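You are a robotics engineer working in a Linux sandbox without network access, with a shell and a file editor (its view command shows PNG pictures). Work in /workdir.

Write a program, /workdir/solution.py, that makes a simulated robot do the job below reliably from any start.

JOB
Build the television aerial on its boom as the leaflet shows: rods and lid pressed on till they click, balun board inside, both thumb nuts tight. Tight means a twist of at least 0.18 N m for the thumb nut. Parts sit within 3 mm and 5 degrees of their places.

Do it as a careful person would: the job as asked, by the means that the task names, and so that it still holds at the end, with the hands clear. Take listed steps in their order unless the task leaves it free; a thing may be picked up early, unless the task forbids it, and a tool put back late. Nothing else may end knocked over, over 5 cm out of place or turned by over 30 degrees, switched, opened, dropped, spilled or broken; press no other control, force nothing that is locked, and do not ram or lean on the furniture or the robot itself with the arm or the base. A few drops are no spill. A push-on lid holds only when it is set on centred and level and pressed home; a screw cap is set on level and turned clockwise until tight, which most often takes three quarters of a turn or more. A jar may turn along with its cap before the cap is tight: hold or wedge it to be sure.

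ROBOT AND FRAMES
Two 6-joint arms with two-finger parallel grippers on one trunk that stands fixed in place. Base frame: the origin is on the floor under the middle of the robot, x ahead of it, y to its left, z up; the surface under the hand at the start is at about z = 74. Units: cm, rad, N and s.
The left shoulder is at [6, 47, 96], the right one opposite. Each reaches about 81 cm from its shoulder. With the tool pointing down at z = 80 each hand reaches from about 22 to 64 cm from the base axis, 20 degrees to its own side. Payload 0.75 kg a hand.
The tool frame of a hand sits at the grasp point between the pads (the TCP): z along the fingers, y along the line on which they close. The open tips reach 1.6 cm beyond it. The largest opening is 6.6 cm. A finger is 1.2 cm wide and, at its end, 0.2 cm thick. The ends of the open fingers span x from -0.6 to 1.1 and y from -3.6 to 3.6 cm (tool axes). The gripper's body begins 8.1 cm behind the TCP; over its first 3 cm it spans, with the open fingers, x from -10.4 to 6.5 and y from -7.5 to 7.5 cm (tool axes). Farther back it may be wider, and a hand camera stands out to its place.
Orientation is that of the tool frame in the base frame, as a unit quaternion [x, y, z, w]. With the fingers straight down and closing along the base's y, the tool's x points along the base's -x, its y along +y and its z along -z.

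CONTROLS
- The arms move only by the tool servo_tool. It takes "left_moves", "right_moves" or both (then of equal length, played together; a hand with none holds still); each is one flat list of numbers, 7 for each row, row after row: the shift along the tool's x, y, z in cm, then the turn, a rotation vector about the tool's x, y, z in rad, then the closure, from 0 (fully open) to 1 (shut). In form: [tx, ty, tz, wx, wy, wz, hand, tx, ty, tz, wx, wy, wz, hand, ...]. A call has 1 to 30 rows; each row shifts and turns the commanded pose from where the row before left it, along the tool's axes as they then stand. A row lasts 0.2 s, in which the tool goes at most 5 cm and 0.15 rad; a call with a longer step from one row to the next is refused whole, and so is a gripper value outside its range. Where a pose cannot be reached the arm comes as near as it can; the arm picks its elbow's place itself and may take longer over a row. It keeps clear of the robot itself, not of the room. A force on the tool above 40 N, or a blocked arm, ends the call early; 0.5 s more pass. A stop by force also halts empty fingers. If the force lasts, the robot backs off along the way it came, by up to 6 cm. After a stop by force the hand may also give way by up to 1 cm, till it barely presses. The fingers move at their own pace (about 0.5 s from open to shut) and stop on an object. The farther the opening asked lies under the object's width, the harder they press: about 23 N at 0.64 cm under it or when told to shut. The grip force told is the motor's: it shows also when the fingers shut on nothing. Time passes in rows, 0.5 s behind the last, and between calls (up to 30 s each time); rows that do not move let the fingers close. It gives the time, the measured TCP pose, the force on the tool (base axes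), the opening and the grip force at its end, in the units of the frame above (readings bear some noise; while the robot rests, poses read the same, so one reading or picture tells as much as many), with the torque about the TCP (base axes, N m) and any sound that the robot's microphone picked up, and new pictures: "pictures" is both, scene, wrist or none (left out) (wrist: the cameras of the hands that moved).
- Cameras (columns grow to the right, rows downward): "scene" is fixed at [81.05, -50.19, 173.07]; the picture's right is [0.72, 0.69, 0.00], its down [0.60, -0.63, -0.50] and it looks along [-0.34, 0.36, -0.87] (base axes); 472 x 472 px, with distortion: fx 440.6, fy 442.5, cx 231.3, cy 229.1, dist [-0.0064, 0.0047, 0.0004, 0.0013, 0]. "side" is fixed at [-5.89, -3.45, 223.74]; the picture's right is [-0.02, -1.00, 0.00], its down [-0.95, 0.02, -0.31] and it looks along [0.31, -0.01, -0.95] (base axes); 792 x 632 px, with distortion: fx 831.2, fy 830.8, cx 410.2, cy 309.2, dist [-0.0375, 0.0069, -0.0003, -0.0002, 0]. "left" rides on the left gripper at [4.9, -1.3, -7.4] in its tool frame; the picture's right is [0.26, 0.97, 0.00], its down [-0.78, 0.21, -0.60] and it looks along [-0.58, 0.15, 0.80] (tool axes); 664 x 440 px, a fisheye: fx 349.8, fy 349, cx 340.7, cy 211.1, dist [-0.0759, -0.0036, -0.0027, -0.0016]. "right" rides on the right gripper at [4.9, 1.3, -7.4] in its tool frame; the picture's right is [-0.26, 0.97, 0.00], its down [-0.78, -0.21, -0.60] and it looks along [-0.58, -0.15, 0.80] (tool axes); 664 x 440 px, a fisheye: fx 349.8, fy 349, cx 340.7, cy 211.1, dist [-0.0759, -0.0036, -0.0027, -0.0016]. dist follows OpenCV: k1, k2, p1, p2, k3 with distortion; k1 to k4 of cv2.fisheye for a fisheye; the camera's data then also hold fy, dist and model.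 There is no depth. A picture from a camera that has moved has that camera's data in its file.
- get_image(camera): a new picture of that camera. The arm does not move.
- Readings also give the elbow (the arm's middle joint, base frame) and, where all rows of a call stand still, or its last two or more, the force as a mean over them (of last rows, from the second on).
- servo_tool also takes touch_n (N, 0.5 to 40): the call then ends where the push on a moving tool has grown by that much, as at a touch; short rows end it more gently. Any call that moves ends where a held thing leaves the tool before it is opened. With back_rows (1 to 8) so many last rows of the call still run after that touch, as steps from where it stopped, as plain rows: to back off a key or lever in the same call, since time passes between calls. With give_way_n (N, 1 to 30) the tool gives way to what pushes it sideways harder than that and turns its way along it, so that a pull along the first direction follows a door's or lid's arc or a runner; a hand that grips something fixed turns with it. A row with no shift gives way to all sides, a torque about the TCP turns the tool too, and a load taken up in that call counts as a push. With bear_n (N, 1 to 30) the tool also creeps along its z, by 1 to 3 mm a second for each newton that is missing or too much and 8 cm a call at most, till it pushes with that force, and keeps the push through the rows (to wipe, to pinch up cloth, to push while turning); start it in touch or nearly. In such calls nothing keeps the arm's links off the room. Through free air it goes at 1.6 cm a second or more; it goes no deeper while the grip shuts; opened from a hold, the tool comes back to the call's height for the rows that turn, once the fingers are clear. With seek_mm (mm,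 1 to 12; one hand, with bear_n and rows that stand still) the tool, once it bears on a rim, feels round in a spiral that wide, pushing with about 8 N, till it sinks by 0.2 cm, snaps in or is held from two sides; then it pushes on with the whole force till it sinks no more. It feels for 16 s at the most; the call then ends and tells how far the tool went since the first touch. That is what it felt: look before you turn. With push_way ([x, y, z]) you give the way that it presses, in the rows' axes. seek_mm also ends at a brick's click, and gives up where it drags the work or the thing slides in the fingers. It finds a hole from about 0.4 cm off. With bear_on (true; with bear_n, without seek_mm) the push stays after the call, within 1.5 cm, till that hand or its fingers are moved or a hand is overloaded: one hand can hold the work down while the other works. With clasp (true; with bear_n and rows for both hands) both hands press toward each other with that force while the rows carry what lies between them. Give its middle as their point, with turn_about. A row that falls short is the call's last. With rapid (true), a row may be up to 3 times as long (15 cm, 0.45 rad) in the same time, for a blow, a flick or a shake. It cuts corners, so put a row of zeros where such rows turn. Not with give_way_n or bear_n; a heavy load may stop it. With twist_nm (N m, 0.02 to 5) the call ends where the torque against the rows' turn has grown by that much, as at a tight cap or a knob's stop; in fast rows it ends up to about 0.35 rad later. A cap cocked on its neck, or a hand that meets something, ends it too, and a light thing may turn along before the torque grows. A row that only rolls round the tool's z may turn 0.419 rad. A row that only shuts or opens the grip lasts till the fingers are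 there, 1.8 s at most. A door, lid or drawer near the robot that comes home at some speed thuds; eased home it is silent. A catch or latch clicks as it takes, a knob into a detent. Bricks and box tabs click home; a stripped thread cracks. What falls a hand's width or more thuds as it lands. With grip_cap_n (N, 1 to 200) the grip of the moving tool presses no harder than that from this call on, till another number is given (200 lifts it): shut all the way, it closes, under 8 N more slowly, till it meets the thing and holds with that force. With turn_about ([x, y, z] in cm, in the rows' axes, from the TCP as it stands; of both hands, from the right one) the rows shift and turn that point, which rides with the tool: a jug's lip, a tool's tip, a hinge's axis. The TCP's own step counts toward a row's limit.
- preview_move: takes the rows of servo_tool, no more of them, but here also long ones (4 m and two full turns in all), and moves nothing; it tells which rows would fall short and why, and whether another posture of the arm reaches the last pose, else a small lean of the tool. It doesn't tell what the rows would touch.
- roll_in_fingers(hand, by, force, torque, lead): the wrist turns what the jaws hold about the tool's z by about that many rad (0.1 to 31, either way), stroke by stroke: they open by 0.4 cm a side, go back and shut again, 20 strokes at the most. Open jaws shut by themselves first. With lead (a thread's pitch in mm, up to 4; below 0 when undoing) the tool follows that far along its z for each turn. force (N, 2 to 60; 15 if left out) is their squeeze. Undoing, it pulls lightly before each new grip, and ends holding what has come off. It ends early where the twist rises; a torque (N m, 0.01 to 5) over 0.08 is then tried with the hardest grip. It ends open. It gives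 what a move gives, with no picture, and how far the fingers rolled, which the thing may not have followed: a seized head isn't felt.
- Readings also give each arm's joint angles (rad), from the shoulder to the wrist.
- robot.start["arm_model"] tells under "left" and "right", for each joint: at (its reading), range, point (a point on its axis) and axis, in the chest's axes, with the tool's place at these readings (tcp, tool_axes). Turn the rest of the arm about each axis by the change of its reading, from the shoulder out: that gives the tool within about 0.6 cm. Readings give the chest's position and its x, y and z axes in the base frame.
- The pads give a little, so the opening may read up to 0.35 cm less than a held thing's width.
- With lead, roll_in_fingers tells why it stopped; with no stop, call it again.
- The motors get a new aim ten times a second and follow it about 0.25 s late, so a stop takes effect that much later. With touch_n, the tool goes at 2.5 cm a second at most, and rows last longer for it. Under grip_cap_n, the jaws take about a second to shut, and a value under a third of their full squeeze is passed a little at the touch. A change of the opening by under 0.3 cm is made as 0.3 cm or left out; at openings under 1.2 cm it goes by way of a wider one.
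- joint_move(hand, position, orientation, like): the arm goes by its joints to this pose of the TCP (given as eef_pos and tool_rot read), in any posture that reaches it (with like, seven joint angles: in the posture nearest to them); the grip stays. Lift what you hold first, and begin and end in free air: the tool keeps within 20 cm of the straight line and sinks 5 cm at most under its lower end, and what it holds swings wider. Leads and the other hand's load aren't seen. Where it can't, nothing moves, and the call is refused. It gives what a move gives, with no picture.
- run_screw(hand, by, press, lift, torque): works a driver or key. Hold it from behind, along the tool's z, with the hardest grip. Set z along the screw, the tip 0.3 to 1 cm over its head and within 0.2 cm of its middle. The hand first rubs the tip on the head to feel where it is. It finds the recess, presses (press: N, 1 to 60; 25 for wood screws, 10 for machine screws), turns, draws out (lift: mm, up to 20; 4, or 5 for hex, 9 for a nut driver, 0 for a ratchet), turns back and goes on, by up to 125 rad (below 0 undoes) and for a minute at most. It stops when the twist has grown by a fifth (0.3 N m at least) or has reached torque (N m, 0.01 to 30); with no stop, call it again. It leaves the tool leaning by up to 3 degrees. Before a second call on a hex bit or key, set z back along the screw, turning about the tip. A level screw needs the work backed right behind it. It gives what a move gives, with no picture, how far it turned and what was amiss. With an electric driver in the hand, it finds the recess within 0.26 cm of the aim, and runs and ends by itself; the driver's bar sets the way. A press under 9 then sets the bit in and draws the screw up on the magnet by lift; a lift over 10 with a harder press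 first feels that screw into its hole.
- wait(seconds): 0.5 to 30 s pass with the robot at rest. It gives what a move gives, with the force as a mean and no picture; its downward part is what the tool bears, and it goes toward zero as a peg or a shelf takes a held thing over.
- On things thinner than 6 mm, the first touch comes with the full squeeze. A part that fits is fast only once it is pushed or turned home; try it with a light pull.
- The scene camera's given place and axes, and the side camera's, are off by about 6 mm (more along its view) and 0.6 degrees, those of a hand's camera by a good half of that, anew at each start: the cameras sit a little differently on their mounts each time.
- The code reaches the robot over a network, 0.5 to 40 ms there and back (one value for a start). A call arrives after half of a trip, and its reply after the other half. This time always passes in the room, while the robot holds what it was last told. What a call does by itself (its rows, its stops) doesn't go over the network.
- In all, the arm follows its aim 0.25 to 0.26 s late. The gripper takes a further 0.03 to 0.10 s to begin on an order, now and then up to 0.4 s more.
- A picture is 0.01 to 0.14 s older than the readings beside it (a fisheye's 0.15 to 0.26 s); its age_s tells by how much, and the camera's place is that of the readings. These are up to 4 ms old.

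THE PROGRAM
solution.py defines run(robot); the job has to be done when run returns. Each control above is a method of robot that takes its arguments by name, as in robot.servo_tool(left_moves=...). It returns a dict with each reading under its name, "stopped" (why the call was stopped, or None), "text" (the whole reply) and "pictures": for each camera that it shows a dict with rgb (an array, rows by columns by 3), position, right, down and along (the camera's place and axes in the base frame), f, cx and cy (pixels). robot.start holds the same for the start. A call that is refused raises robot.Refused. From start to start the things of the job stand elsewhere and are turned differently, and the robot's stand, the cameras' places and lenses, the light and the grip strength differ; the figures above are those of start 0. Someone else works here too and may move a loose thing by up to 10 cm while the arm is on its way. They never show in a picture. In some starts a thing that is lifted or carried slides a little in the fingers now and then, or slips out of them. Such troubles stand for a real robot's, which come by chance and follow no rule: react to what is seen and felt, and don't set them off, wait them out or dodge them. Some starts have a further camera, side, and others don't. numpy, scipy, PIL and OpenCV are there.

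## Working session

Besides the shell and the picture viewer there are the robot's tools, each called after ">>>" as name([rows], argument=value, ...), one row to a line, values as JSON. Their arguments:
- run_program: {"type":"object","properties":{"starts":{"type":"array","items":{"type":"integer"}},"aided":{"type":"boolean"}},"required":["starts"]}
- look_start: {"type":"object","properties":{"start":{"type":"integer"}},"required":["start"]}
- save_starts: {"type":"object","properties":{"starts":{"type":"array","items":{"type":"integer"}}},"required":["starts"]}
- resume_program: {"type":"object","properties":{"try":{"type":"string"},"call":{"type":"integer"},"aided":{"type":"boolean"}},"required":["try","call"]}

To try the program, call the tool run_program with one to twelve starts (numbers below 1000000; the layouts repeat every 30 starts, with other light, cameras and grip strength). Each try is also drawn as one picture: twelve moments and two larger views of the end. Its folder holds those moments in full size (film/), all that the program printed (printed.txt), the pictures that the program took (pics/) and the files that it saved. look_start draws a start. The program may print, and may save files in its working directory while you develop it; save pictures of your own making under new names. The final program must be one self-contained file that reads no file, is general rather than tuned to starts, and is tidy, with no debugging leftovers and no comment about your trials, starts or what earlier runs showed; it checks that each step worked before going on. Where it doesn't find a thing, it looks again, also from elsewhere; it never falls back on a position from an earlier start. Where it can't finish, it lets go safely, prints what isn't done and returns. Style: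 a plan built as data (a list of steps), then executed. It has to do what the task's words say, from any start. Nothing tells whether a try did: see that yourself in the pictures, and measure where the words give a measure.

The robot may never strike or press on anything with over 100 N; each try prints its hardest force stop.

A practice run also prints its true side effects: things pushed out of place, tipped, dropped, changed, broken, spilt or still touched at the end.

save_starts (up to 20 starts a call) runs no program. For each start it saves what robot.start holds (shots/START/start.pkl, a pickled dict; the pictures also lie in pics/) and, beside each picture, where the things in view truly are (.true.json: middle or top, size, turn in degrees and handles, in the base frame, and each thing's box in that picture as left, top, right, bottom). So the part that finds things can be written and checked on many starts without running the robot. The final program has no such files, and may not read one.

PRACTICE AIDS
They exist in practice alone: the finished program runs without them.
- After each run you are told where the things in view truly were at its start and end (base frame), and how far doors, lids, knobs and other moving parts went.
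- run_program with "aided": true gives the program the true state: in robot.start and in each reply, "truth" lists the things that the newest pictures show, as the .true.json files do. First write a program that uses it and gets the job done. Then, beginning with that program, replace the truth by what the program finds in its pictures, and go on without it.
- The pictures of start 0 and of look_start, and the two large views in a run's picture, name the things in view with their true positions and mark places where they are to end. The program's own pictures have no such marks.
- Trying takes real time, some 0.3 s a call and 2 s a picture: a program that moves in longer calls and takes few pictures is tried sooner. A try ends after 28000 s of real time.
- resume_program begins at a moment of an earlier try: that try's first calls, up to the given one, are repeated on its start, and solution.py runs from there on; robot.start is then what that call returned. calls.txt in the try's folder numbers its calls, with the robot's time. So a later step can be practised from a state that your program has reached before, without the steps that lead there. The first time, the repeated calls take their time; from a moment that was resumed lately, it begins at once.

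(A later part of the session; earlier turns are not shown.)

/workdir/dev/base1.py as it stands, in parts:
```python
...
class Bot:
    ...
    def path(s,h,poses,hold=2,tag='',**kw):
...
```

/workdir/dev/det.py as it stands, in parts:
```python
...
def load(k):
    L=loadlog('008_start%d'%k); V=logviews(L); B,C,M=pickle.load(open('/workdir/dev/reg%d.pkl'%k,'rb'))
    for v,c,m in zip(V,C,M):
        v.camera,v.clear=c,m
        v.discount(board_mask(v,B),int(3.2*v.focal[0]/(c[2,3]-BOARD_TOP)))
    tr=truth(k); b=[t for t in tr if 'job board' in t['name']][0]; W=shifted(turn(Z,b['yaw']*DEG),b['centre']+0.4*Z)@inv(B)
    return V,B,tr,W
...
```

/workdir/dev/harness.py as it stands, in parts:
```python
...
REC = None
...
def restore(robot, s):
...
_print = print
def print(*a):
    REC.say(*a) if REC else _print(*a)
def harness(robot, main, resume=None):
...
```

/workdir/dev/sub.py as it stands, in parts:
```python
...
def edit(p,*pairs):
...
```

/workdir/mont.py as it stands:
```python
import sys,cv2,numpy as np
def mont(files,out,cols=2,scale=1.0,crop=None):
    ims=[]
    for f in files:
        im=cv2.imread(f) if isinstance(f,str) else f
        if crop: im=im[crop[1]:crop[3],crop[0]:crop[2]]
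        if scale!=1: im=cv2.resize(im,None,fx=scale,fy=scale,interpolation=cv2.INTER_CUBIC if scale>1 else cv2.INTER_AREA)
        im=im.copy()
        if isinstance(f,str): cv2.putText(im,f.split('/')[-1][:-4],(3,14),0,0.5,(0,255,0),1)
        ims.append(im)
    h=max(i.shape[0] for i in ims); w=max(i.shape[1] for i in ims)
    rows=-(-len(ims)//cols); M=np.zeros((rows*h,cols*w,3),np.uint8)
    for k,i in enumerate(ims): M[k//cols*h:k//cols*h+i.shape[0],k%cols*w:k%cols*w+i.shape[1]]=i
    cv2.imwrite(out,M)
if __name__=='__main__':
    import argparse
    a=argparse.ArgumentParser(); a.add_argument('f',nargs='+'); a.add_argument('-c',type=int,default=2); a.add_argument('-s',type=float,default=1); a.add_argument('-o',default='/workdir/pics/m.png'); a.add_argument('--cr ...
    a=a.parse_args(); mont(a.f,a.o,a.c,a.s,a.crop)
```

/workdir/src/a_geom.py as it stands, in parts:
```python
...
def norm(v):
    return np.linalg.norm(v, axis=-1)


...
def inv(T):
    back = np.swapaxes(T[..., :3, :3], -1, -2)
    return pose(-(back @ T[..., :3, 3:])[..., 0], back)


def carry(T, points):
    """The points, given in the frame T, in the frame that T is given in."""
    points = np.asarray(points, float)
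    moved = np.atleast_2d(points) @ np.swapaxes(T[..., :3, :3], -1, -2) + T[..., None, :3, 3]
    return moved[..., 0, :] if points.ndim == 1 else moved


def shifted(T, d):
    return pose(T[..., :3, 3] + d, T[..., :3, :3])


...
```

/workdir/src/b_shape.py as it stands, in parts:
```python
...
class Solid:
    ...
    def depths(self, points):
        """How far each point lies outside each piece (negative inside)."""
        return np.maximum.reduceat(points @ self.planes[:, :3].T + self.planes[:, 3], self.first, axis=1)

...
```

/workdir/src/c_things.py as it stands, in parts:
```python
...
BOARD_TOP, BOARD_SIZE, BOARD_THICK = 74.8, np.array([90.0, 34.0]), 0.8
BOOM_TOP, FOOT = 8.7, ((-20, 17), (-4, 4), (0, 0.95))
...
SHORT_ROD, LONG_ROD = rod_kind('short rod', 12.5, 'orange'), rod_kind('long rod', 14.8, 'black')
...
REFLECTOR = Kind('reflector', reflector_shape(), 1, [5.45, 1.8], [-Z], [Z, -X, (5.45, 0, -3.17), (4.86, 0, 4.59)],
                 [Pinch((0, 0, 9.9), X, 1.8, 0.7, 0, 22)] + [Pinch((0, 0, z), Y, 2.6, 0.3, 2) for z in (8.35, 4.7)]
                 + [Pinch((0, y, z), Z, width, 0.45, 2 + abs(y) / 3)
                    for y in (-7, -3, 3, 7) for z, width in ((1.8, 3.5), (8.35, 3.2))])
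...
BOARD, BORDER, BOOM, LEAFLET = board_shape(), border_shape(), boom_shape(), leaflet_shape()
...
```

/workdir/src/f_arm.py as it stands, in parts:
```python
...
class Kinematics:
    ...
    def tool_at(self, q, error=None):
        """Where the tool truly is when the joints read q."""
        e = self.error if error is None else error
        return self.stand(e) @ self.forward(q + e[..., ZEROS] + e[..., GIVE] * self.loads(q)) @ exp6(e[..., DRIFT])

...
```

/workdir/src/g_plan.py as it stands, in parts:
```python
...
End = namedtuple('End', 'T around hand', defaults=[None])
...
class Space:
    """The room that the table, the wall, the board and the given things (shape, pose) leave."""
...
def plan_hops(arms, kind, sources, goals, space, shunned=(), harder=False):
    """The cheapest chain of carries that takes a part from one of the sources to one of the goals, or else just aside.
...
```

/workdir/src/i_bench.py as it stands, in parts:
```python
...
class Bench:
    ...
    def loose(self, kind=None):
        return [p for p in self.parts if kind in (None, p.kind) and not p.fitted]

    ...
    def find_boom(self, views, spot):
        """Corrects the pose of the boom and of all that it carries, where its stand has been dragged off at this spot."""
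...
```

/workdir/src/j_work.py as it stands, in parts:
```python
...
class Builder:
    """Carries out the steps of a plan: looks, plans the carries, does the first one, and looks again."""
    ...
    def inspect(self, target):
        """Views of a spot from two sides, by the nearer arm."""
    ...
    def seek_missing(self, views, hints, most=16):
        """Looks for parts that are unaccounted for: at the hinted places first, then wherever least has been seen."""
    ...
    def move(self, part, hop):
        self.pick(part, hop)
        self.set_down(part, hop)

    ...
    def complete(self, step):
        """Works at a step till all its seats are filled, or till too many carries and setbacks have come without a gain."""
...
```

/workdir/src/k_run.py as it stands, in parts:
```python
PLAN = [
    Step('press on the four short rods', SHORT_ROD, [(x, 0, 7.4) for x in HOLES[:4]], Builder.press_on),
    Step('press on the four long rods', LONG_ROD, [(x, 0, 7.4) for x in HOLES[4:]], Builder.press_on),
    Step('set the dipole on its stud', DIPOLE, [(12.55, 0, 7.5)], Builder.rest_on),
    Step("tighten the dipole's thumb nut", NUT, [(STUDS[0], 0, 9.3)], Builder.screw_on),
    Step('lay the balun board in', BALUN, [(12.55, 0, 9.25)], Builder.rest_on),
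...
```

```bash
cd /workdir && cat dev/harness.py dev/main.py dev/lib.py; cat mk.py; cat dev/sub.py; cat dev/x_chaos2.py | head -60
```

```text
# ---- development harness
import pickle, time, io, os, traceback
np.set_printoptions(suppress=True, linewidth=200, precision=2)
class Rec:
    """robot proxy that logs every call"""
    def __init__(s, robot):
        s._r = robot; s.start = robot.start; s.Refused = robot.Refused; s.log = [dict(call='start', args={}, r=robot.start, notes=[])]; s.offset = 0; s.states = {}; s.limit = 2600
    def __getattr__(s, name):
        f = getattr(s._r, name)
        def g(**kw):
            if s.log[-1]['r'].get('t', 0) > s.limit: raise SystemExit('time cap')
            t = time.time(); r = f(**kw); s.log.append(dict(call=name, args=kw, r=r, notes=[], real=time.time() - t)); return r
        return g
    @property
    def n(s): return s.offset + len(s.log) - 1
    def note(s, **kw): s.log[-1]['notes'].append(kw)
    def say(s, *a): s.note(say=' '.join(str(x) for x in a))
    def save(s):
        L = []
        for e in s.log:
            r = dict(e['r']); 
            if r.get('pictures'): r['pictures'] = {k: dict(p, rgb=cv2.imencode('.png', p['rgb'])[1]) for k, p in r['pictures'].items()}
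            L.append(dict(e, r=r))
        pickle.dump(L, open('log.pkl', 'wb')); pickle.dump(s.states, open('states.pkl', 'wb'))
        with open('trace.txt', 'w') as f:
            for i, e in enumerate(s.log):
                r = e['r']
                if r.get('stopped'): f.write('%d %.0f STOP %s\n' % (i + s.offset, r.get('t', 0), r['stopped']))
                for k in r:
                    if 'sound' in k or 'hear' in k: f.write('%d %.0f SOUND %s %s\n' % (i + s.offset, r.get('t', 0), k, r[k]))
                for n in e['notes']:
                    if 'say' in n: f.write('%d %.0f %s\n' % (i + s.offset, r.get('t', 0), n['say']))
REC = None
KIND = {k.name: k for k in KINDS}
def snapshot(b):
    return pickle.loads(pickle.dumps(dict(arms=[{k: v for k, v in a.__dict__.items() if k not in ('robot', 'reply')} for a in b.arms], board=b.bench.board, leaflet=b.bench.fixtures[1][1],
        parts=[dict(p.__dict__, kind=p.kind.name) for p in b.bench.parts], active=b.active and b.arms.index(b.active),
        held=b.held and b.bench.parts.index(b.held), hold=b.hold, taken_at=b.taken_at)))
def make_bench(board, leaflet=None):
    b = Bench.__new__(Bench); leaflet = board @ pose([0, 22, -.8]) if leaflet is None else leaflet
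    b.letdowns = []; b.board, b.parts, b.certainty, b.fixtures, b.sky = board, [], 1, [(BOOM, board), (LEAFLET, leaflet)], Space(raised(board, 12.5), [(LEAFLET, raised(leaflet, 8))])
    return b
def restore(robot, s):
    b = Builder.__new__(Builder); b.robot, b.plan, b.shunned, b.snag, b.troubles = robot, PLAN, [], None, (Setback,)
    b.wanted = {kind: sum(len(step.seats) for step in PLAN if step.kind is kind) for kind in KINDS}
    b.arms = []
    for d in s['arms']:
        a = Arm.__new__(Arm); a.popped = False; a.__dict__.update(pickle.loads(pickle.dumps(d))); a.robot, a.reply = robot, getattr(robot, 'start', None); b.arms.append(a)
    b.bench = make_bench(s['board'], s.get('leaflet'))
    for d in s['parts']:
        p = Part(KIND[d['kind']], d['T']); p.__dict__.update(dict(d, kind=p.kind)); b.bench.parts.append(p)
    b.active = None if s['active'] is None else b.arms[s['active']]
    b.held = None if s['held'] is None else b.bench.parts[s['held']]; b.hold = s['hold']; b.taken_at = s.get('taken_at')
    return b
def hook(cls, name, before=None, after=None):
    static = isinstance(cls.__dict__[name], staticmethod); f = getattr(cls, name)
    def g(*a, **kw):
        c = before(*a, **kw) if before and REC else None
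        r = f(*a, **kw)
        if after and REC: after(r, c, *a, **kw)
        return r
    setattr(cls, name, staticmethod(g) if static else g)
def mm(d): return '[%s|%s]' % (' '.join('%.1f' % (10 * x) for x in d[:3]), ' '.join('%.1f' % (x / DEG) for x in d[3:]))
def lean(T): return int(angle(T[:3, 2], -Z) / DEG)
def keep(b, **kw): REC.states[REC.n] = dict(snapshot(b), **kw)
def _pick(b, part, hop): REC.say('PICK', part.kind.name, hop.arm.side, 'at', part.T[:2, 3].round(), 'lean', lean(part.T @ hop.grasp.T), lean(hop.target @ hop.grasp.T), 'w', hop.grasp.width, 'to', hop.target[:3, 3].round())
def _reg(r, c, bench, arm, view, others=(), seed=0):
    if others: REC.note(view=arm.side, camera=view.camera, things=[(p.kind.name, p.T) for p in bench.parts], board=bench.board, leaflet=bench.fixtures[1][1], seat=arm.seat, q=view.q); d = log6(inv(c) @ view.camera); (norm(d[:3]) > .3 or norm(d[3:]) > .6 * DEG) and REC.say('  reg', int(r), mm(d))
def _exact(r, c, bench, part, view):
    f = refine(part.kind, part.T, [view], bench.board, bench.things(part)); REC.note(part=(part.kind.name, part.T)); REC.say('  exact', r, mm(log6(inv(c) @ part.T)), 'sup %.2f fill %.2f n %d' % (f.support, f.fill, f.edges))
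def _hold(r, c, bench, arm, view, kind, hold):
    REC.note(hold=(kind.name, hold if r is None else r.T), hold0=hold); REC.say('  hold', None if r is None else mm(log6(inv(pose(FINGERTIP)) @ r.T @ inv(hold) @ pose(FINGERTIP))) + ' sup %.2f fill %.2f n %d' % (r.support, r.fill, r.edges), 'w', arm.width)
def _settle(r, c, arm, T, *a, **k): REC.note(settle=(REC.n - c, log6(inv(T) @ arm.tool)))
hook(Builder, 'pick', _pick); hook(Builder, 'advance', lambda b, step: keep(b, at='advance'))
hook(Builder, 'check_hold', lambda b, arm: keep(b, at='hold'))
hook(Bench, 'register', lambda bench, arm, view, *a, **k: arm.camera_at(view.q), _reg)
hook(Bench, 'place_exactly', lambda bench, part, view: part.T, _exact); hook(Bench, 'find_hold', None, _hold)
hook(Arm, 'settle', lambda *a, **k: REC.n, _settle)
hook(Bench, 'take_stock', None, lambda r, c, bench, *a, **k: REC.say('stock', len(bench.parts)))
hook(Bench, 'calibrate', None, lambda r, c, bench, arm, views: REC.say('calibrated', arm.side, int(r), len(views), arm.error[:3], arm.error[ZEROS] / DEG))
def _where(b, arm, seat): return mm(log6(inv(seat) @ arm.tool @ b.hold))
hook(Builder, 'pass_gate', lambda *a: REC.n, lambda r, c, b, arm, T, seat, gate: REC.say('gate' if r else 'CAUGHT', REC.n - c, _where(b, arm, seat), arm.force))
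hook(Builder, 'lean_on', None, lambda r, c, b, arm, seat, force: REC.say('press', force, _where(b, arm, seat), arm.reply[arm.side + '_mean force']))
hook(Bench, 'find_on_seat', None, lambda r, c, bench, part, view, seat: REC.say('FITTED', mm(log6(inv(seat) @ r.T)), np.round(r[1:], 2)))
hook(Space, 'sweep', None, lambda r, c, *a: REC.say('sweep', np.round(r, 1)))
hook(Builder, 'spin_down', None, lambda r, c, b, arm, begin, stroke, idle: REC.say('stroke stop', r, '%.0f' % (len(idle) * stroke), arm.twist.round(2)))
def _tight(r, c, b, arm, begin, stroke, idle):
    REC.say('twists', r, '%.2f' % idle, np.round([abs(np.dot(e['r'][arm.side + '_wrist_torque'], arm.read_pose(e['r'])[:3, 2])) - idle for e in REC.log[c:]][-8:], 2))
hook(Builder, 'tighten', lambda *a: len(REC.log), _tight)
_print = print
def print(*a):
    REC.say(*a) if REC else _print(*a)
def harness(robot, main, resume=None):
    global REC
    REC = Rec(robot)
    try:
        if resume:
            REC.offset = resume[1]; main(restore(REC, pickle.load(open('/workdir/runs/%s/states.pkl' % resume[0], 'rb'))[resume[1]]))
        else: main(REC)
    except BaseException: REC.say(traceback.format_exc()); _print(traceback.format_exc()[-600:])
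    finally: REC.save()
hook(Bench, 'find_boom', lambda bench, views, spot: bench.boom, lambda r, c, bench, views, spot: REC.say('BOOM', mm(log6(inv(c) @ bench.boom))))
_run = run
def run(robot): harness(robot, _run)
import sys,glob,json; sys.path.append('/workdir')
for _f in sorted(glob.glob(__import__('os').environ.get('SRC','/workdir/src')+'/*.py'))+['/workdir/dev/harness.py']: exec(compile(open(_f).read(),_f,'exec'))
from mont import mont
def loadlog(run):
    L=pickle.load(open((glob.glob('/workdir/runs/%s/log.pkl'%run) or glob.glob('/workdir/runs/%s*/log.pkl'%run))[0],'rb'))
    for e in L:
        for p in (e['r'].get('pictures') or {}).values():
            if p['rgb'].ndim<3: p['rgb']=cv2.imdecode(p['rgb'],1)
    return L
def loadstart(k): return pickle.load(open('/workdir/shots/%d/start.pkl'%k,'rb'))
def truth(k):
    T={}
    for c in('scene','side','left','right'):
        for t in json.load(open('/workdir/shots/%d/pics/000_%s.true.json'%(k%30,c)))['things']: T[json.dumps({a:b for a,b in t.items() if 'box' not in a},sort_keys=True)]=t
    return list(T.values())
def big(rgb,s=2,g=0.75): return cv2.resize((255*(rgb[:,:,::-1]/255.)**g).astype(np.uint8),None,fx=s,fy=s,interpolation=cv2.INTER_CUBIC)
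def dots(im,uv,s,col=(0,255,0),r=6):
    for u in (np.asarray(uv)+0.5)*s-0.5:
        if np.abs(u).max()<5000: cv2.circle(im,(int(round(u[0]*8)),int(round(u[1]*8))),r,col,-1,cv2.LINE_AA,3)
    return im
def commands(L):
    """per entry: side, q before, q after, command before, command after, rows"""
    K={s:Kinematics(L[0]['r'],s) for s in('left','right')}; C={s:K[s].read_pose(L[0]['r']) for s in K}; Q={s:K[s].inverse(C[s]) for s in K}; out=[]
    for i,e in enumerate(L):
        for s in K:
            c0=K[s].inverse(C[s]); n=0
            if e['call']=='joint_move' and e['args']['hand']==s: C[s]=pose(e['args']['position'],Rotation.from_quat(e['args']['orientation']).as_matrix()); n=-1
            elif s+'_moves' in e['args']:
                for r in np.reshape(e['args'][s+'_moves'],(-1,7)): C[s]=C[s]@exp6(r[:6]); n+=1
            if n:
                q=K[s].inverse(K[s].read_pose(e['r'])); out.append(dict(i=i,side=s,q0=Q[s],q=q,c0=c0,c=K[s].inverse(C[s]),n=n,F=e['r'][s+'_ft_force'],M=e['r'][s+'_wrist_torque'],K=K[s])); Q[s]=q
    return out
def logviews(L):
    out=[]
    for p,e in zip(L,L[1:]):
        for n in e['notes']:
            if 'view' in n:
                s=n['view']; v=View(e['r']['pictures'][s]); v.side=s; v.width=p['r'][s+'_width']; v.reply=p['r']; v.wild=n.get('wild'); out.append(v)
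    return out
def overlay(v,things,s=1.0,g=0.7,col=(0,255,0),im=None,camera=None):
    if im is None: im=big(v.rgb,s,g)
    cam=Belief(v.camera if camera is None else camera); S=[Sight(v,cam,sh,Belief(T)) for sh,T in things]
    for x in S: dots(im,edge_points(x,S)[3],s,col)
    return im
def shown(e,s=1.0,g=0.75,crop=None,things=True):
    """overlay of what the program believed in a logged picture"""
    N={}
    for n in e['notes']: N.update(n)
    side=N.get('view') or list(e['r']['pictures'])[0]; v=View(e['r']['pictures'][side]); im=big(v.rgb,s,g)
    if 'camera' in N and things:
        th=[(BOARD,N['board']),(BOOM,N['board'])]+[(KIND[k].shape,T) for k,T in N['things'] if not('hold' in N and norm(T[:3,3]-N['camera'][:3,3])<14 and k==N['hold'][0] and T[2,3]>76.3)]
        overlay(v,th,s,im=im,camera=N['camera'])
        if 'part' in N: overlay(v,[(KIND[N['part'][0]].shape,N['part'][1])],s,col=(0,255,255),im=im,camera=N['camera'])
        if 'hold' in N: overlay(v,[(KIND[N['hold'][0]].shape,N['hold'][1])],s,col=(255,0,255),im=im,camera=N['seat'])
    if crop: im=im[int(crop[1]*s):int(crop[3]*s),int(crop[0]*s):int(crop[2]*s)]
    return im
#!/usr/bin/env python3
import sys,glob
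src=''.join(open(f).read() for f in sorted(glob.glob('/workdir/src/*.py')))
import re
src=re.sub(r'\n+(# -----)',r'\n\n\n\1',src); src=re.sub(r'\n{4,}','\n\n\n',src)
if len(sys.argv)>1:
    src+=open('/workdir/dev/harness.py').read()+'\n'+''.join(open(f).read() for f in sys.argv[1:])
compile(src,'solution.py','exec'); open('/workdir/solution.py','w').write(src); print(len(src.splitlines()),'lines')
def sub(f,*pairs):
    f='/workdir/'+(f if '/' in f else 'src/'+f); s=open(f).read()
    for a,b in zip(pairs[::2],pairs[1::2]):
        assert a in s,(f,a); s=s.replace(a,b)
    open(f,'w').write(s)
def between(f,a,b,new):
    f='/workdir/'+(f if '/' in f else 'src/'+f); s=open(f).read(); i=s.index(a); j=s.index(b,i) if b else len(s)
    open(f,'w').write(s[:i]+new+s[j:])

def edit(p,*pairs):
    p=__import__('glob').glob('/workdir/src/%s_*.py'%p)[0] if len(p)==1 else p
    s=open(p).read()
    for a,b in pairs:
        if isinstance(a,tuple):
            i=s.index(a[0]); j=s.index(a[1],i) if a[1] else len(s); s=s[:i]+b+s[j:]
        else:
            assert s.count(a)==1,(p,a,s.count(a)); s=s.replace(a,b)
    open(p,'w').write(s)
# last six steps only, with each part let fall once right over its seat
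_carry_over = Builder.carry_over
def carry_over(self, arm, target, offset):
    kind = self.held.kind
    if target[2, 3] > BOARD_TOP + 3 and carry(inv(self.bench.board), target[:3, 3])[1] ** 2 < .01 and CHAOS.get(kind, 0) > 0:
        CHAOS[kind] -= 1
        if CHAOS[kind] == 0:
            d = np.r_[RND.normal(size=2) * .12, RND.uniform(-.5, .8)]
            _carry_over(self, arm, target, offset + d); arm.settle(shifted(target @ inv(self.hold), offset + d)); REC.say('DROP', kind.name, d)
            arm.set_opening(min(arm.width + 1.5, OPENING)); arm.line(raised(arm.tool, 5), 3); arm.set_opening(0)
            raise Setback('dropped on purpose')
    return _carry_over(self, arm, target, offset)
Builder.carry_over = carry_over
_early = Builder.early_hop
Builder.early_hop = lambda b, part: None if part.kind in (SHORT_ROD, LONG_ROD) else _early(b, part)
def main(robot):
    global CHAOS, RND
    RND = np.random.default_rng(int(abs(sum(robot.start['left_eef_pos'])) * 100)); robot.limit = 2000
    CHAOS = {k: 1 for k in (DIPOLE, BALUN, LID, REFLECTOR, NUT)}
    b = Builder(robot, PLAN); b.survey(); b.plan = PLAN[2:]
    for step in b.plan:
        if not b.complete(step): print('Not done', step.what); break
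    b.withdraw()
def run(robot): harness(robot, main)
```

```bash
cd /workdir && grep -n "^def \|^class \|^    def " src/d_view.py src/e_fit.py src/h_spot.py src/c_things.py | cut -c1-170; sed -n 1,60p src/d_view.py; grep -n "def convincing" -B22 -A8 src/h_spot.py; grep -n "def rod" -A45 src/c_things.py
```

```text
src/d_view.py:5:def sample(image, uv):
src/d_view.py:14:def camera_pose(picture):
src/d_view.py:18:def colour_maps(rgb):
src/d_view.py:23:    def hue(middle, full, none):
src/d_view.py:48:class View:
src/d_view.py:51:    def __init__(self, picture):
src/d_view.py:67:    def pixels(self, p):
src/d_view.py:78:    def pixel_jacobian(self, p):
src/d_view.py:82:    def rays(self, uv):
src/d_view.py:88:    def index(self, uv):
src/d_view.py:92:    def usable(self, uv):
src/d_view.py:95:    def silhouette(self, pieces, T, margin=0):
src/d_view.py:107:    def covered(self, things, margin=0):
src/d_view.py:111:    def explained(self, things):
src/d_view.py:116:    def contrast(self, tone, T, outline, within, step):
src/d_view.py:122:    def discount(self, board):
src/d_view.py:134:    def edges_across(self, uv, normal, reach, colour, rim, most=4):
src/e_fit.py:7:class Belief:
src/e_fit.py:10:    def __init__(self, T, covariance=None):
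src/e_fit.py:18:def relative(sight):
src/e_fit.py:22:def colour_score(sight, most=250, mask=None):
src/e_fit.py:34:def search(sights, belief, scales=(1, 0.6, 0.35, 0.2), count=250, most=250, worth=30, seed=0):
src/e_fit.py:47:def in_sight(sight, points, others):
src/e_fit.py:62:def edge_points(sight, others):
src/e_fit.py:78:def fit(sights, reaches=(8, 4, 3), covers=(), faith=0.25):
src/h_spot.py:10:def merit(find):
src/h_spot.py:14:def evidence(find):
src/h_spot.py:19:def convincing(find):
src/h_spot.py:23:def find_board(view):
src/h_spot.py:40:def find_leaflet(view, board):
src/h_spot.py:46:    def best_of(trials):
src/h_spot.py:57:def find_camera_seat(views, mount, doubt):
src/h_spot.py:73:def covers(view, things):
src/h_spot.py:77:def colour_fit(sights, others):
src/h_spot.py:92:def appraise(sights, others, support, edges):
src/h_spot.py:96:def settled(kind, T):
src/h_spot.py:111:def sunk(kind, T):
src/h_spot.py:118:def shows(view, kind, T):
src/h_spot.py:124:def refine(kind, T, views, board, known, level=True, jolt=None):
src/h_spot.py:144:def second_thoughts(kind, T, views, board, known, gaze=Z):
src/h_spot.py:151:def best_fit(kind, starts, views, board, known):
src/h_spot.py:153:    def likelihood(find):
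src/h_spot.py:161:class Scan:
src/h_spot.py:164:    def __init__(self, views, board, patch):
src/h_spot.py:169:    def layer(self, colour, level, masks):
src/h_spot.py:179:    def candidates(self, kind, known, places, each):
src/h_spot.py:206:    def tumbles(self, kind, known, count=12000):
src/h_spot.py:234:    def tumbled(self, kind, known):
src/h_spot.py:252:    def seated(self, kind, known, seats):
src/h_spot.py:260:    def parts(self, kind, number, known, seats, spare=3):
src/h_spot.py:279:def overlap(shape, T, other, P):
src/c_things.py:14:def sides(a, b):
src/c_things.py:19:def board_shape():
src/c_things.py:23:def border_shape():
src/c_things.py:31:def boom_shape():
src/c_things.py:40:def leaflet_shape():
src/c_things.py:46:def rod_shape(length, colour):
src/c_things.py:53:def nut_shape():
src/c_things.py:58:def balun_shape():
src/c_things.py:62:def walls(outer, inner, z, colour):
src/c_things.py:67:def lid_shape():
src/c_things.py:71:def dipole_shape():
src/c_things.py:84:def reflector_shape():
src/c_things.py:92:def finger_blades(width):
src/c_things.py:98:def finger_roots(width):
src/c_things.py:106:def hand_solid(width):
src/c_things.py:124:class Kind:
src/c_things.py:128:    def __init__(self, name, shape, folds, gates, downs, odd_downs, pinches):
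src/c_things.py:132:    def resting(self, down):
src/c_things.py:137:    def attitudes(self, rest, step):
src/c_things.py:141:    def look_alikes(self, T, gaze):
src/c_things.py:150:    def lies_oddly(self, T):
src/c_things.py:153:    def twin(self, T, like):
src/c_things.py:159:    def cores(self):
src/c_things.py:172:    def grasps(self):
src/c_things.py:188:def rod_kind(name, length, colour):

# ------------------------------------------------------------------ pictures


def sample(image, uv):
    """The image's values at these (fractional) pixels."""
    flat = np.asarray(uv, np.float32).reshape(-1, 2)
    padded = np.zeros((-(-max(len(flat), 1) // 256) * 256, 2), np.float32)
    padded[:len(flat)] = flat
    values = cv2.remap(image, padded.reshape(-1, 256, 2), None, cv2.INTER_LINEAR, borderMode=cv2.BORDER_REPLICATE)
    return values.reshape(len(padded), -1)[:len(flat)].reshape(np.shape(uv)[:-1] + image.shape[2:])


def camera_pose(picture):
    return frame(picture['position'], picture['down'], picture['along'])


def colour_maps(rgb):
    """How well each pixel suits each of the colours, from 0 to 1: for sure, and if it is washed out or tinted."""
    hsv = cv2.cvtColor(cv2.GaussianBlur(rgb, (0, 0), 0.7).astype(np.float32) / 255, cv2.COLOR_RGB2HSV)
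    h, s, v = hsv.transpose(2, 0, 1)

    def hue(middle, full, none):
        return ramp(np.abs((h - middle + 180) % 360 - 180), none, full)

    blue = hue(213, 15, 30) * ramp(s, 0.13, 0.26)
    table = hue(40, 12, 22) * ramp(s, 0.06, 0.14) * ramp(s, 0.55, 0.45)
    dull = ramp(s, 0.32, 0.2) * (1 - blue)
    white = ramp(v, 0.72, 0.85) * dull * (1 - table * ramp(v, 0.97, 0.9))
    plain = np.maximum(dull * (1 - table), white)
    golden = ramp(h - 16 * ramp(v, 0.35, 0.9) - 7 * ramp(s, 0.6, 0.3), 21, 27)
    green = hue(145, 25, 45) * ramp(s, 0.1, 0.25)
    yellow = hue(50, 25, 40) * golden * ramp(s + 0.25 * ramp(h, 50, 58) * ramp(v, 0.7, 0.85), 0.42, 0.54)
    none = 0 * h
    maps = dict(blue=(blue, none), unblue=(1 - blue, none), hole=(ramp(v, 0.8, 0.5), none),
                orange=(hue(26, 15, 20) * (1 - golden) * ramp(s + 0.2 * ramp(v, 0.9, 1), 0.38, 0.52),
                        hue(32, 16, 24) * ramp(s, 0.1, 0.18) * ramp(v, 0.7, 0.85)),
                red=(hue(0, 7, 12) * ramp(s + 0.15 * ramp(v, 0.7, 0.95), 0.35, 0.55), none),
                yellow=(yellow, np.maximum(hue(70, 26, 36) * ramp(v, 0.5, 0.65), white)),
                green=(green, none),
                metal=(plain * ramp(v, 0.1, 0.25), dull * ramp(v, 0.1, 0.25)), grey=(plain, dull),
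                black=(ramp(v, 0.5, 0.3) * np.maximum(ramp(s, 0.4, 0.25), ramp(v, 0.12, 0.06)),
                       0.6 * dull * ramp(v, 0.78, 0.62)),
                tin=(np.maximum(np.maximum(plain, 0.7 * green), 0.5 - 0.3 * blue), dull))
    return np.array([maps[name] for name in COLOURS], np.float16).swapaxes(0, 1)


class View:
    """A picture with its lens, its camera's pose, its usable pixels and how well each pixel suits each colour."""

    def __init__(self, picture):
        self.camera = camera_pose(picture)
        self.focal = np.array([picture['f'], picture.get('fy', picture['f'])], float)
        self.centre = np.array([picture['cx'], picture['cy']], float)
        self.dist = np.array(picture.get('dist', np.zeros(5)), float)
        self.fisheye = picture.get('model') == 'fisheye'
        self.rgb = np.asarray(picture['rgb'])
        tone = cv2.GaussianBlur(np.log(self.rgb.astype(np.float32) + 25), (0, 0), 0.6)
        self.tone = 2.0 * tone - 1.2 * tone.mean(2, keepdims=True)
        self.suits = colour_maps(self.rgb)[0].copy()
1-
2-
3-# -------------------------------------------------------------- finding things
4-
5-CELL, NO_JOLT, RANDOM = 0.4, np.zeros(6), np.random.default_rng(0)
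6-WORK_AREA = np.array([[-56.0, -23], [56, 29]])
7-Find = namedtuple('Find', 'T support edges fill')
8-
9-
10-def merit(find):
11-    return find.support + find.fill
12-
13-
14-def evidence(find):
15-    """How much speaks for a pose against other poses of the same part: one that explains more edges counts for more."""
16-    return find.support + find.fill + 0.45 * np.log(max(find.edges * (find.support - 0.25), 10))
17-
18-
19:def convincing(find):
20-    return find.support > 0.42 and find.fill > 0.5 and merit(find) > 1.1 and find.edges > 15
21-
22-
23-def find_board(view):
24-    """The board's pose from a fixed camera, as a blue rectangle with table around it, and how well it fits."""
25-    gain = (2 * view.suits[COLOURS.index('blue')].astype(np.float32) - 1) * view.clear
26-    u, v = np.meshgrid(np.arange(-85, 85, 0.5), np.arange(-50, 50, 0.5))
27-    inner, outer = (tuple(int(n) for n in size / 0.5 + 1) for size in (BOARD_SIZE, BOARD_SIZE + 8))
46:def rod_shape(length, colour):
47-    leg = (1.3, 0), (1.3, 1.4), (0.8, 1.4), (0.8, 0.2), (1.0, 0)
48-    return Shape([box(1.8, 2.57, (1.4, 3.1), colour), cylinder((0, -length / 2, 2.3), (0, length / 2, 2.3), 0.4, 'metal'),
49-                  cylinder(0.9 * Z, 1.4 * Z, 0.22, colour, sides=8)]
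50-                 + [solid([(x, s * y, z) for x in (-0.9, 0.9) for y, z in leg], colour) for s in (-1, 1)])
51-
52-
53-def nut_shape():
54-    return Shape([cylinder((0, 0, 1.68), (0, 0, 3.4), 1.28, 'red', 0.3, 24),
55-                  cylinder((0, 0, 0), (0, 0, 1.68), 0.9, 'red', 0.3, 20), bore((0, 0, 0), 0.28, -Z)])
56-
57-
58-def balun_shape():
59-    return Shape([box(3.5, 4.3, (0, 0.18), 'green'), box(2.0, 2.6, (0.18, 2.2), 'tin')])
60-
61-
62-def walls(outer, inner, z, colour):
63-    (x, y), (u, v) = outer, inner
64-    return [box(s, 2 * y, z, colour) for s in sides(u, x)] + [box(2 * u, s, z, colour) for s in sides(v, y)]
65-
66-
67-def lid_shape():
68-    return Shape([box(5.0, 5.8, (2.3, 2.6), 'yellow')] + walls((2.5, 2.9), (2.33, 2.73), (0, 2.3), 'yellow'))
69-
70-
71-def dipole_shape():
72-    floor, ledge, top = 1.7, 2.12, 2.8
73-    pieces = [box(5.0, 5.8, (1.3, floor), 'grey'), box((2.5, 5.7), 2.6, (1.3, 1.8), 'grey'), bore((4.45, 0, 1.8), 0.33)]
74-    pieces += [box((-2.5, 5.7), y, (0, 1.3), 'grey') for y in sides(0.8, 1.3)]
75-    for outer, z in (((2.5, 2.9), (floor, ledge)), ((2.165, 2.565), (ledge, top))):
76-        pieces += walls(outer, (1.87, 2.285), z, 'grey')
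77-    for s in (-1, 1):
78-        bend = [(1.43 * np.cos(t), s * (9.6 + 1.43 * np.sin(t)), 1.7) for t in np.linspace(0, np.pi, 6)]
79-        loop = [(1.43, s * 2.9, 1.7)] + bend + [(-1.43, s * 2.9, 1.7)]
80-        pieces += [cylinder(a, b, 0.28, 'metal', 0.5, 12) for a, b in zip(loop, loop[1:])]
81-    return Shape(pieces)
82-
83-
84-def reflector_shape():
85-    return Shape([box(1.76, 2.55, (5.45, 10.9), 'black', 0.3), box((0.88, 5.47), 2.55, (5.45, 6.04), 'black', 0.3),
86-                  bore((4.3, 0, 6.04), 0.33)]
87-                 + [box((-1.2, 2.3), y, (0, 5.45), 'black', 0.3) for y in sides(0.8, 1.275)]
88-                 + [cylinder((0, s * 1.275, z), (0, s * 12, z), 0.39, 'metal', 0.6)
89-                    for s in (-1, 1) for z in (0.45, 3.12, 7.15, 9.55)])
90-
91-
--
188:def rod_kind(name, length, colour):
189-    return Kind(name, rod_shape(length, colour), 2, [1.3, 0.68], [-Z, X, Z], [],
190-                [Pinch((0, 0, 2.35), X, 1.8, 0.5, 0, 42), Pinch((0, 0, 1.1), Y, 2.6, 0.35, 0),
191-                 Pinch((0, 0, 1.1), Y, 2.6, 0.15, 1), Pinch((0.55, 0, 0.9), Y, 2.6, 0.3, 1)]
192-                + [Pinch((0, y, 2.3), rot(roll * DEG * Y) @ X, 0.8, past, y + abs(np.sin(2 * roll * DEG)) + 8 * (0.45 - past))
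193-                   for y in (3.0, 4.5, length / 2 - 1.1) for roll in range(0, 180, 15) for past in (0.45, 0.28)])
194-
195-
196-SHORT_ROD, LONG_ROD = rod_kind('short rod', 12.5, 'orange'), rod_kind('long rod', 14.8, 'black')
197-NUT = Kind('thumb nut', nut_shape(), 12, [1.2], [-Z, X, Z], [],
198-           [Pinch((0, 0, 2.5), Y, 2.56, 0.7, 0, 1, 1.6 * Z), Pinch((0, 0, 2.5), Y, 2.56, 0.45, 0.2),
199-            Pinch((0, 0, 2.5), Y, 2.56, 0.25, 2.5), Pinch((0, 0, 1.7), Z, 3.4, 0.45, MAKESHIFT)])
200-LID = Kind('lid', lid_shape(), 2, [0.6], [-Z], [Z, X, Y],
201-           [Pinch((0, 0, 1.7), Y, 5.8, 0.6, 1, 22), Pinch((0, 0, 1.7), X, 5.0, 0.6, 0),
202-            Pinch((0, 0, 1.3), Y, 5.8, 0.4, 2.5), Pinch((0, 0, 1.3), X, 5.0, 0.4, 1.5)]
203-           + [Pinch((x, y, 1.3), Z, 2.6, 0.7, MAKESHIFT) for x, y in ((2.35, 0), (0, 2.75))])
204-BALUN = Kind('balun board', balun_shape(), 2, [0.95], [-Z, Z, (2.02, 0, 0.75), (0, 2.02, 0.85)], [],
205-             [Pinch((0, 0, 1.55), X, 2.0, 0.4, 0, 22), Pinch((0, 0, 1.55), Y, 2.6, 0.4, 0, 22),
206-              Pinch((0, 0, 0.1), X, 3.5, 0.5, 2), Pinch((0, 0, 0.1), Y, 4.3, 0.5, 2),
207-              Pinch((0, 0, 1.1), Z, 2.2, 0.2, MAKESHIFT)])
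208-DIPOLE = Kind('dipole', dipole_shape(), 1, [1.7], [-Z], [Z, -X],
209-              [Pinch((4.2, 0, 1.1), Y, 2.6, 0.5, 0, 32)] + [Pinch((0, y, 1.7), X, 5.0, 0.3, 1.5) for y in (-2.35, 2.35)]
210-              + [Pinch((0, y, 1.7), X, 3.42, 0.45, 2 + abs(y) / 2) for y in (-8.5, -5.5, 5.5, 8.5)])
211-REFLECTOR = Kind('reflector', reflector_shape(), 1, [5.45, 1.8], [-Z], [Z, -X, (5.45, 0, -3.17), (4.86, 0, 4.59)],
212-                 [Pinch((0, 0, 9.9), X, 1.8, 0.7, 0, 22)] + [Pinch((0, 0, z), Y, 2.6, 0.3, 2) for z in (8.35, 4.7)]
213-                 + [Pinch((0, y, z), Z, width, 0.45, 2 + abs(y) / 3)
214-                    for y in (-7, -3, 3, 7) for z, width in ((1.8, 3.5), (8.35, 3.2))])
215-KINDS = [REFLECTOR, DIPOLE, LID, BALUN, NUT, SHORT_ROD, LONG_ROD]
216-BOARD, BORDER, BOOM, LEAFLET = board_shape(), border_shape(), boom_shape(), leaflet_shape()
217-ROBOT_BODY = Solid([box((-40, 17.5), 160, (60, 83.3), 'grey')] + [box((-8, 20), y, (83, 89), 'grey') for y in sides(37, 57)])
```

```bash
cd /workdir && export OMP_NUM_THREADS=1 && python3 - <<'E'
import sys; sys.path.append('dev')
from sub import edit
edit('f', ("""    @property
    def tool(self):
        return self.tool_at(self.q)
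""", """    @property
    def tool(self):
        return self.tool_at(self.q)

    @property
    def blocked(self):
        \"\"\"Whether the last move has run into something.\"\"\"
        return any(word in str(self.reply.get('stopped')) for word in ('force', 'block'))
"""))
edit('j', (("    def clear_doubts(self):", "    # Taking and setting down"), '''    def seek_doubted(self):
        doubted = [p for p in self.bench.parts if p.doubted]
        self.bench.parts = [p for p in self.bench.parts if not p.doubted]
        self.seek_missing([], [p.T[:3, 3] for p in doubted])

    def clear_doubts(self):
        """Finds anew the parts that are not where they lay, and looks over the spot where the hand was held up."""
        self.seek_doubted()
        snag, self.snag = self.snag, None
        if snag is not None and (views := self.inspect(snag)):
            if BOOM.depths(carry(inv(self.bench.boom), snag[None] + BOOM_TOP * Z)).min() < 3:
                self.bench.find_boom(views, snag)
            if any(p.doubted for p in self.bench.parts):
                self.seek_doubted()

'''),
("""        Where that has failed before, the part goes back to where it was taken, or at last straight down.\"\"\"
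        arm, part = self.active, self.held
        if arm.width > 0.3 and failures < 2:
""", """        Where that has failed before, or the way was blocked, the part goes back to where it was taken; at last it goes
        straight down.\"\"\"
        arm, part = self.active, self.held
        if arm.width > 0.3 and failures < 2 and not arm.blocked:
"""),
("""                print(f'{step.what}: {setback}')
                effort[left] += 1
""", """                print(f'{step.what}: {setback}')
                effort[left] += 1
                if self.snag is None and self.active and self.active.blocked:
                    self.snag = np.r_[self.active.tool[:2, 3], BOARD_TOP]
"""))
E
grep -n "def depths" -A12 src/b_shape.py; sed -n 1,45p src/c_things.py; cat runs/034_start1007/trace.txt | head -30; grep -h "STOP" runs/0[23]*/trace.txt | sed 's/^[0-9]* [0-9]* //; s/[0-9.]\+/N/g' | sort | uniq -c | sort -rn | head -20
```

```text
51:    def depths(self, points):
52-        """How far each point lies outside each piece (negative inside)."""
53-        return np.maximum.reduceat(points @ self.planes[:, :3].T + self.planes[:, 3], self.first, axis=1)
54-
55-    def clearance(self, points, most=1.5):
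56-        near = points[(np.abs(points - self.centre) < self.high - self.centre + most).all(1)]
57-        return self.depths(near).min(initial=most)
58-
59-    def hides(self, eye, points, grow=0.0):
60-        """Which of the lines from the eye to the points pass through the solid."""
61-        start = self.planes[:, :3] @ eye + self.planes[:, 3] - grow
62-        slope = (points - eye) @ self.planes[:, :3].T
63-        slope[np.abs(slope) < 1e-9] = 1e-9


# -------------------------------------------------------------------- things
# Each part is drawn as it stands on the boom: x along the boom, z up, its lowest point at z = 0.

BOARD_TOP, BOARD_SIZE, BOARD_THICK = 74.8, np.array([90.0, 34.0]), 0.8
BOOM_TOP, FOOT = 8.7, ((-20, 17), (-4, 4), (0, 0.95))
HOLES = -25.55 + 4.6 * np.arange(8)
STUDS = (17.0, 25.7)
OPENING = 6.6
LEAFLET_WIDTH, LEAFLET_SLOPE = 42.3, np.array([0, 15.0, 26.0])


def sides(a, b):
    """The limits from a to b, and their mirror image."""
    return [(a, b), (-b, -a)]


def board_shape():
    return Shape([box(*BOARD_SIZE, (-BOARD_THICK, 0), 'blue', 1.5)])


def border_shape():
    """Bands on either side of the board's edge, by which it is first found in a picture."""
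    (x, y), z = BOARD_SIZE / 2, (-0.1, 0)
    return Shape([strip for a, b, colour in ((-2.5, 0, 'blue'), (0, 2.5, 'unblue')) for strip in
                  [box(2 * x, s, z, colour, 1.2) for s in sides(y + a, y + b)]
                  + [box(s, 2 * y - 5, z, colour, 1.2) for s in sides(x + a, x + b)]])


def boom_shape():
    tube = (BOOM_TOP - 1.5, BOOM_TOP)
    return Shape([box(54.55, 1.5, tube, 'metal', 0.6), box(*FOOT, 'grey', 0.9)]
                 + [box(x, 1.5, tube, 'black', 0.4) for x in sides(27.275, 27.6)]
                 + [box((x - 1, x + 1), 1.45, (FOOT[2][1], tube[0]), 'black', 0.6) for x in (-13.9, 9.9)]
                 + [bore((x, 0, BOOM_TOP), 0.26) for x in HOLES]
                 + [cylinder((x, 0, BOOM_TOP), (x, 0, 10.5), 0.25, 'metal', 0.25) for x in STUDS])


def leaflet_shape():
    """The leaflet with its prop and a little room around them; the origin is the middle of its lower edge."""
    side = [-0.6 * Y, LEAFLET_SLOPE + [0, -0.3, 0.6], LEAFLET_SLOPE + Y, (LEAFLET_SLOPE[1] + 2) * Y]
    return Shape([solid([p + s * (LEAFLET_WIDTH / 2 + 0.8) * X for p in side for s in (-1, 1)], 'grey', 1.0)])


18 41 calibrated left 1551 6 [-1.77 -0.95  0.21] [ 0.5   0.89  0.01 -1.97 -0.51  0.82]
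33 85 calibrated right 1507 6 [-2.15 -0.95 -0.04] [ 0.44  0.   -0.22 -1.97 -1.11  0.15]
34 96 stock 14
34 96 PICK thumb nut right at [ 37. -20.] lean 49 40 w 2.56 to [ 31. -11.  75.]
36 101   exact True [-0.3 -0.2 -0.3|-0.6 -0.2 0.0] sup 0.90 fill 0.93 n 56
43 117   hold [0.2 0.1 0.1|0.1 0.4 0.1] sup 0.91 fill 0.91 n 49 w 2.44
46 122 PICK dipole left at [49. 33.] lean 0 0 w 2.6 to [48. 35. 75.]
49 148   exact True [0.2 0.5 -1.7|0.3 -1.2 0.1] sup 0.89 fill 0.95 n 343
56 166   hold [-0.1 0.1 -0.4|0.4 0.2 -0.0] sup 0.92 fill 0.89 n 373 w 2.55
59 171 PICK short rod left at [27. 13.] lean 52 39 w 2.6 to [35. 20. 75.]
62 184   exact True [1.1 1.9 -1.2|1.4 0.2 1.2] sup 0.76 fill 0.89 n 152
68 202   hold [0.7 0.1 -0.7|-1.6 2.6 0.1] sup 0.96 fill 0.89 n 160 w 2.52
72 208 PICK short rod left at [35. 21.] lean 0 0 w 1.8 to [44. 22. 82.]
74 216   exact True [0.0 0.2 -1.1|-0.5 0.4 0.6] sup 0.96 fill 0.90 n 113
82 229   hold [-0.3 -0.0 0.6|0.1 0.0 0.1] sup 0.90 fill 0.94 n 131 w 1.68
87 239 gate 5 [0.7 0.3 7.6|-0.1 0.1 0.0] [ 3.1 -1.8 -1.2]
91 244 gate 4 [0.2 0.7 1.9|0.2 -0.2 -0.0] [0.3 0.1 1.4]
92 246 press 6 [0.0 0.5 1.0|0.0 -0.1 -0.0] [-1.71, 1.2, 8.22]
93 248 SOUND heard snap
93 248 press 14 [-0.1 0.7 -0.1|-0.0 0.1 -0.0] [-1.84, 1.67, 16.52]
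97 254 FITTED [0.0 0.4 -0.3|0.2 0.6 -0.0] [  0.95 123.83   0.95]
97 254 PICK short rod right at [ 26. -46.] lean 39 49 w 2.6 to [34.  8. 75.]
100 264   exact True [0.7 0.1 -0.3|0.0 0.3 0.6] sup 0.85 fill 0.90 n 123
106 280   hold [-0.6 -0.0 2.0|-0.2 -0.0 0.6] sup 0.92 fill 0.93 n 118 w 2.52
111 287 PICK short rod left at [34.  8.] lean 0 0 w 1.8 to [44. 13. 82.]
114 299   exact True [-1.2 0.1 -1.1|0.2 0.1 1.4] sup 0.95 fill 0.93 n 96
122 316   hold [0.1 -0.0 0.7|-0.1 -0.3 0.3] sup 0.99 fill 0.97 n 132 w 1.68
126 321 gate 4 [0.7 -0.2 6.6|0.0 -0.3 0.1] [ 1.6 -0.3  1.1]
130 326 gate 4 [0.4 0.6 1.8|0.1 -0.2 -0.1] [ 0.3 -0.1  3. ]
131 327 press 6 [0.4 0.8 1.3|0.2 -0.2 -0.1] [-1.02, 0.84, 11.83]
     74 STOP stopped in row N (right hand): the torque grew by the amount asked; the commanded pose is now the measured one
     13 STOP stopped in row N (right hand): the held thing left the tool; the commanded pose is now the measured one
      9 STOP stopped in row N (left hand): the held thing left the tool; the commanded pose is now the measured one
      4 STOP stopped in row N (right hand): the arm was blocked; the commanded pose is now the measured one
      4 STOP stopped in row N (right hand): the arm was blocked (forearm on something outside); the commanded pose is now the measured one
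      1 STOP stopped in row N (right hand): the force on the tool changed by as much as was asked; the commanded pose now lies on the row's line, as far along as the tool got
```

```bash
cd /workdir && export OMP_NUM_THREADS=1 && cat > dev/x_block.py <<'E'
def setup(b):
    refl = b.bench.loose(REFLECTOR)[0]; true = refl.T
    refl.T = shifted(true, [3, -10, 0])
    spot = carry(true, [0, 0, 0])
    _open = Space.open_places
    def open_places(s, kind, arms, near, count):
        P, c = _open(s, kind, arms, near, 200)
        d = norm(P[:, :2, 3] - spot[:2]); k = d < d.min() + 2
        return P[k], c[k]
    Space.open_places = open_places
    best = None
    for part in b.bench.loose(SHORT_ROD) + b.bench.loose(LONG_ROD):
        space = b.bench.space(part)
        ch = plan_hops(b.arms[1:], part.kind, [End(part.T, space)], [], space)
        if ch and (best is None or ch.cost < best[1].cost): best = part, ch
    Space.open_places = _open
    _print(spot, best[0].T[:3, 3], best[1].hops[0].target[:3, 3], best[1].cost)
    return best[0], best[1].hops[0]
def main(b):
    part, hop = setup(b); REC.limit = 330
    for p in b.bench.parts: p.vetted = True
    _adv = Builder.advance
    def advance(s, step):
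        Builder.advance = _adv
        s.move(part, hop)
    Builder.advance = advance
    b.complete(PLAN[0])
def run(robot): harness(robot, main, ('034_start1007', 34))
E
python3 - <<'E'
import sys; sys.path.append('dev')
exec(open('dev/lib.py').read()); exec(open('dev/x_block.py').read())
S=pickle.load(open('runs/034_start1007/states.pkl','rb')); _print(sorted(S)[:6])
class R: pass
k=sorted(S)[0]
b=restore(R(),S[k]); _print(k, S[k]['at'], [(p.kind.name,p.T[:2,3].round()) for p in b.bench.parts])
E
```

```text
[42, 55, 59, 67, 72, 81]
42 hold [('reflector', array([ 47., -36.])), ('dipole', array([49., 33.])), ('lid', array([32., 29.])), ('balun board', array([34., 41.])), ('thumb nut', array([ 37., -20.])), ('thumb nut', array([ 38., -47.])), ('short rod', array([ 31., -26.])), ('short rod', array([38., -7.])), ('short rod', array([ 26., -46.])), ('short rod', array([27., 13.])), ('long rod', array([58., 17.])), ('long rod', array([58., -1.])), ('long rod', array([ 55., -23.])), ('long rod', array([ 52., -48.]))]
```

```bash
cd /workdir && export OMP_NUM_THREADS=1 && sed -i "s/('034_start1007', 34)/('034_start1007', 59)/" dev/x_block.py && time python3 - <<'E'
import sys; sys.path.append('dev')
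exec(open('dev/lib.py').read()); exec(open('dev/x_block.py').read())
S=pickle.load(open('runs/034_start1007/states.pkl','rb'))
class R: pass
b=restore(R(),S[59]); _print(S[59]['at']); setup(b)
E
./mk.py dev/x_block.py; sed -n 57,61p runs/034_start1007/calls.txt
```

```text
advance
[ 47.48 -36.24  74.84] [ 30.5  -26.07  75.71] [ 45.43 -36.33  75.7 ] 10.323463684239199
2547 lines
57 168.2 s servo_tool
58 169.8 s servo_tool
59 171.3 s servo_tool
60 181.3 s servo_tool
61 183.4 s servo_tool
real	0m8.868s
user	0m8.782s
sys	0m0.080s
```

>>> resume_program(try="034_start1007", call=59)

```text
start 1007: the program ran to its end; ended at 331 s after 59 calls; force stops 1, the hardest at 48 N; side effects: none; picture: runs/037_start1007/film.png
truly, at the start (base frame, cm): dipole middle [50.5, 31.9, 76.2], turned -90.0 degrees; balun board middle [35.7, 41.4, 75.9], turned 95.0 degrees; reflector grid middle [49.0, -37.3, 80.2], turned -90.0 degrees; short director rod middle [29.8, 14.9, 75.7], turned 43.0 degrees; short director rod middle [38.0, -6.1, 75.7], turned 164.0 degrees; short director rod middle [31.6, -26.5, 75.7], turned -111.0 degrees; short director rod middle [29.0, -45.9, 75.7], turned -144.0 degrees; long director rod middle [59.7, 17.5, 76.3], turned 0.0 degrees; long director rod middle [59.7, -0.5, 76.3], turned 0.0 degrees; long director rod middle [58.0, -22.2, 75.7], turned 3.0 degrees; long director rod middle [53.5, -48.2, 75.6], turned -77.0 degrees; dipole lid middle [33.2, 30.0, 76.1], turned -95.0 degrees; thumb nut middle [40.4, -44.5, 76.1], turned -93.0 degrees; thumb nut middle [36.8, -17.9, 76.1], turned -19.0 degrees; aerial boom middle [46.0, -2.5, 80.0], turned -90.0 degrees; blue job board middle [46.0, -2.5, 74.4],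 turned -90.0 degrees
truly, at the end (base frame, cm): dipole middle [51.2, 37.0, 76.2], turned 30.0 degrees; balun board middle [35.7, 41.4, 75.9], turned 95.0 degrees; reflector grid middle [49.2, -37.3, 80.2], turned -90.0 degrees; short director rod middle [46.0, 23.0, 83.9], turned 90.0 degrees; short director rod middle [38.0, -6.1, 75.7], turned 164.0 degrees; short director rod middle [31.5, -26.5, 75.7], turned -109.0 degrees; short director rod middle [29.0, -45.9, 75.7], turned -144.0 degrees; long director rod middle [59.7, 17.5, 76.3], turned 0.0 degrees; long director rod middle [59.7, -0.5, 76.3], turned 0.0 degrees; long director rod middle [58.0, -22.2, 75.7], turned 3.0 degrees; long director rod middle [53.5, -48.2, 75.6], turned -77.0 degrees; dipole lid middle [33.2, 30.0, 76.1], turned -95.0 degrees; thumb nut middle [40.7, -44.5, 76.1], turned -15.0 degrees; thumb nut middle [32.6, -9.9, 76.5], turned 102.0 degrees
[ 47.48 -36.24  74.84] [ 30.5  -26.07  75.71] [ 45.43 -36.33  75.7 ] 10.323463684239199
ns)
           ~~~~~~~~~^^^^^^^^^^^^^^^^^^^^^
  File "solution.py", line 947, in play
    reply = self.servo(steps[first:first + 30], **options)
  File "solution.py", line 920, in servo
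    return self.take(self.robot.servo_tool(**{self.side + '_moves': rows.ravel().tolist()}, **options))
                     ~~~~~~~~~~~~~~~~~~~~~^^^^^^^^^^^^^^^^^^^^^^^^^^^^^^^^^^^^^^^^^^^^^^^^^^^^^^^^^^^^
  File "solution.py", line 2427, in g
    if s.log[-1]['r'].get('t', 0) > s.limit: raise SystemExit('time cap')
                                             ^^^^^^^^^^^^^^^^^^^^^^^^^^^^
SystemExit: time cap
```

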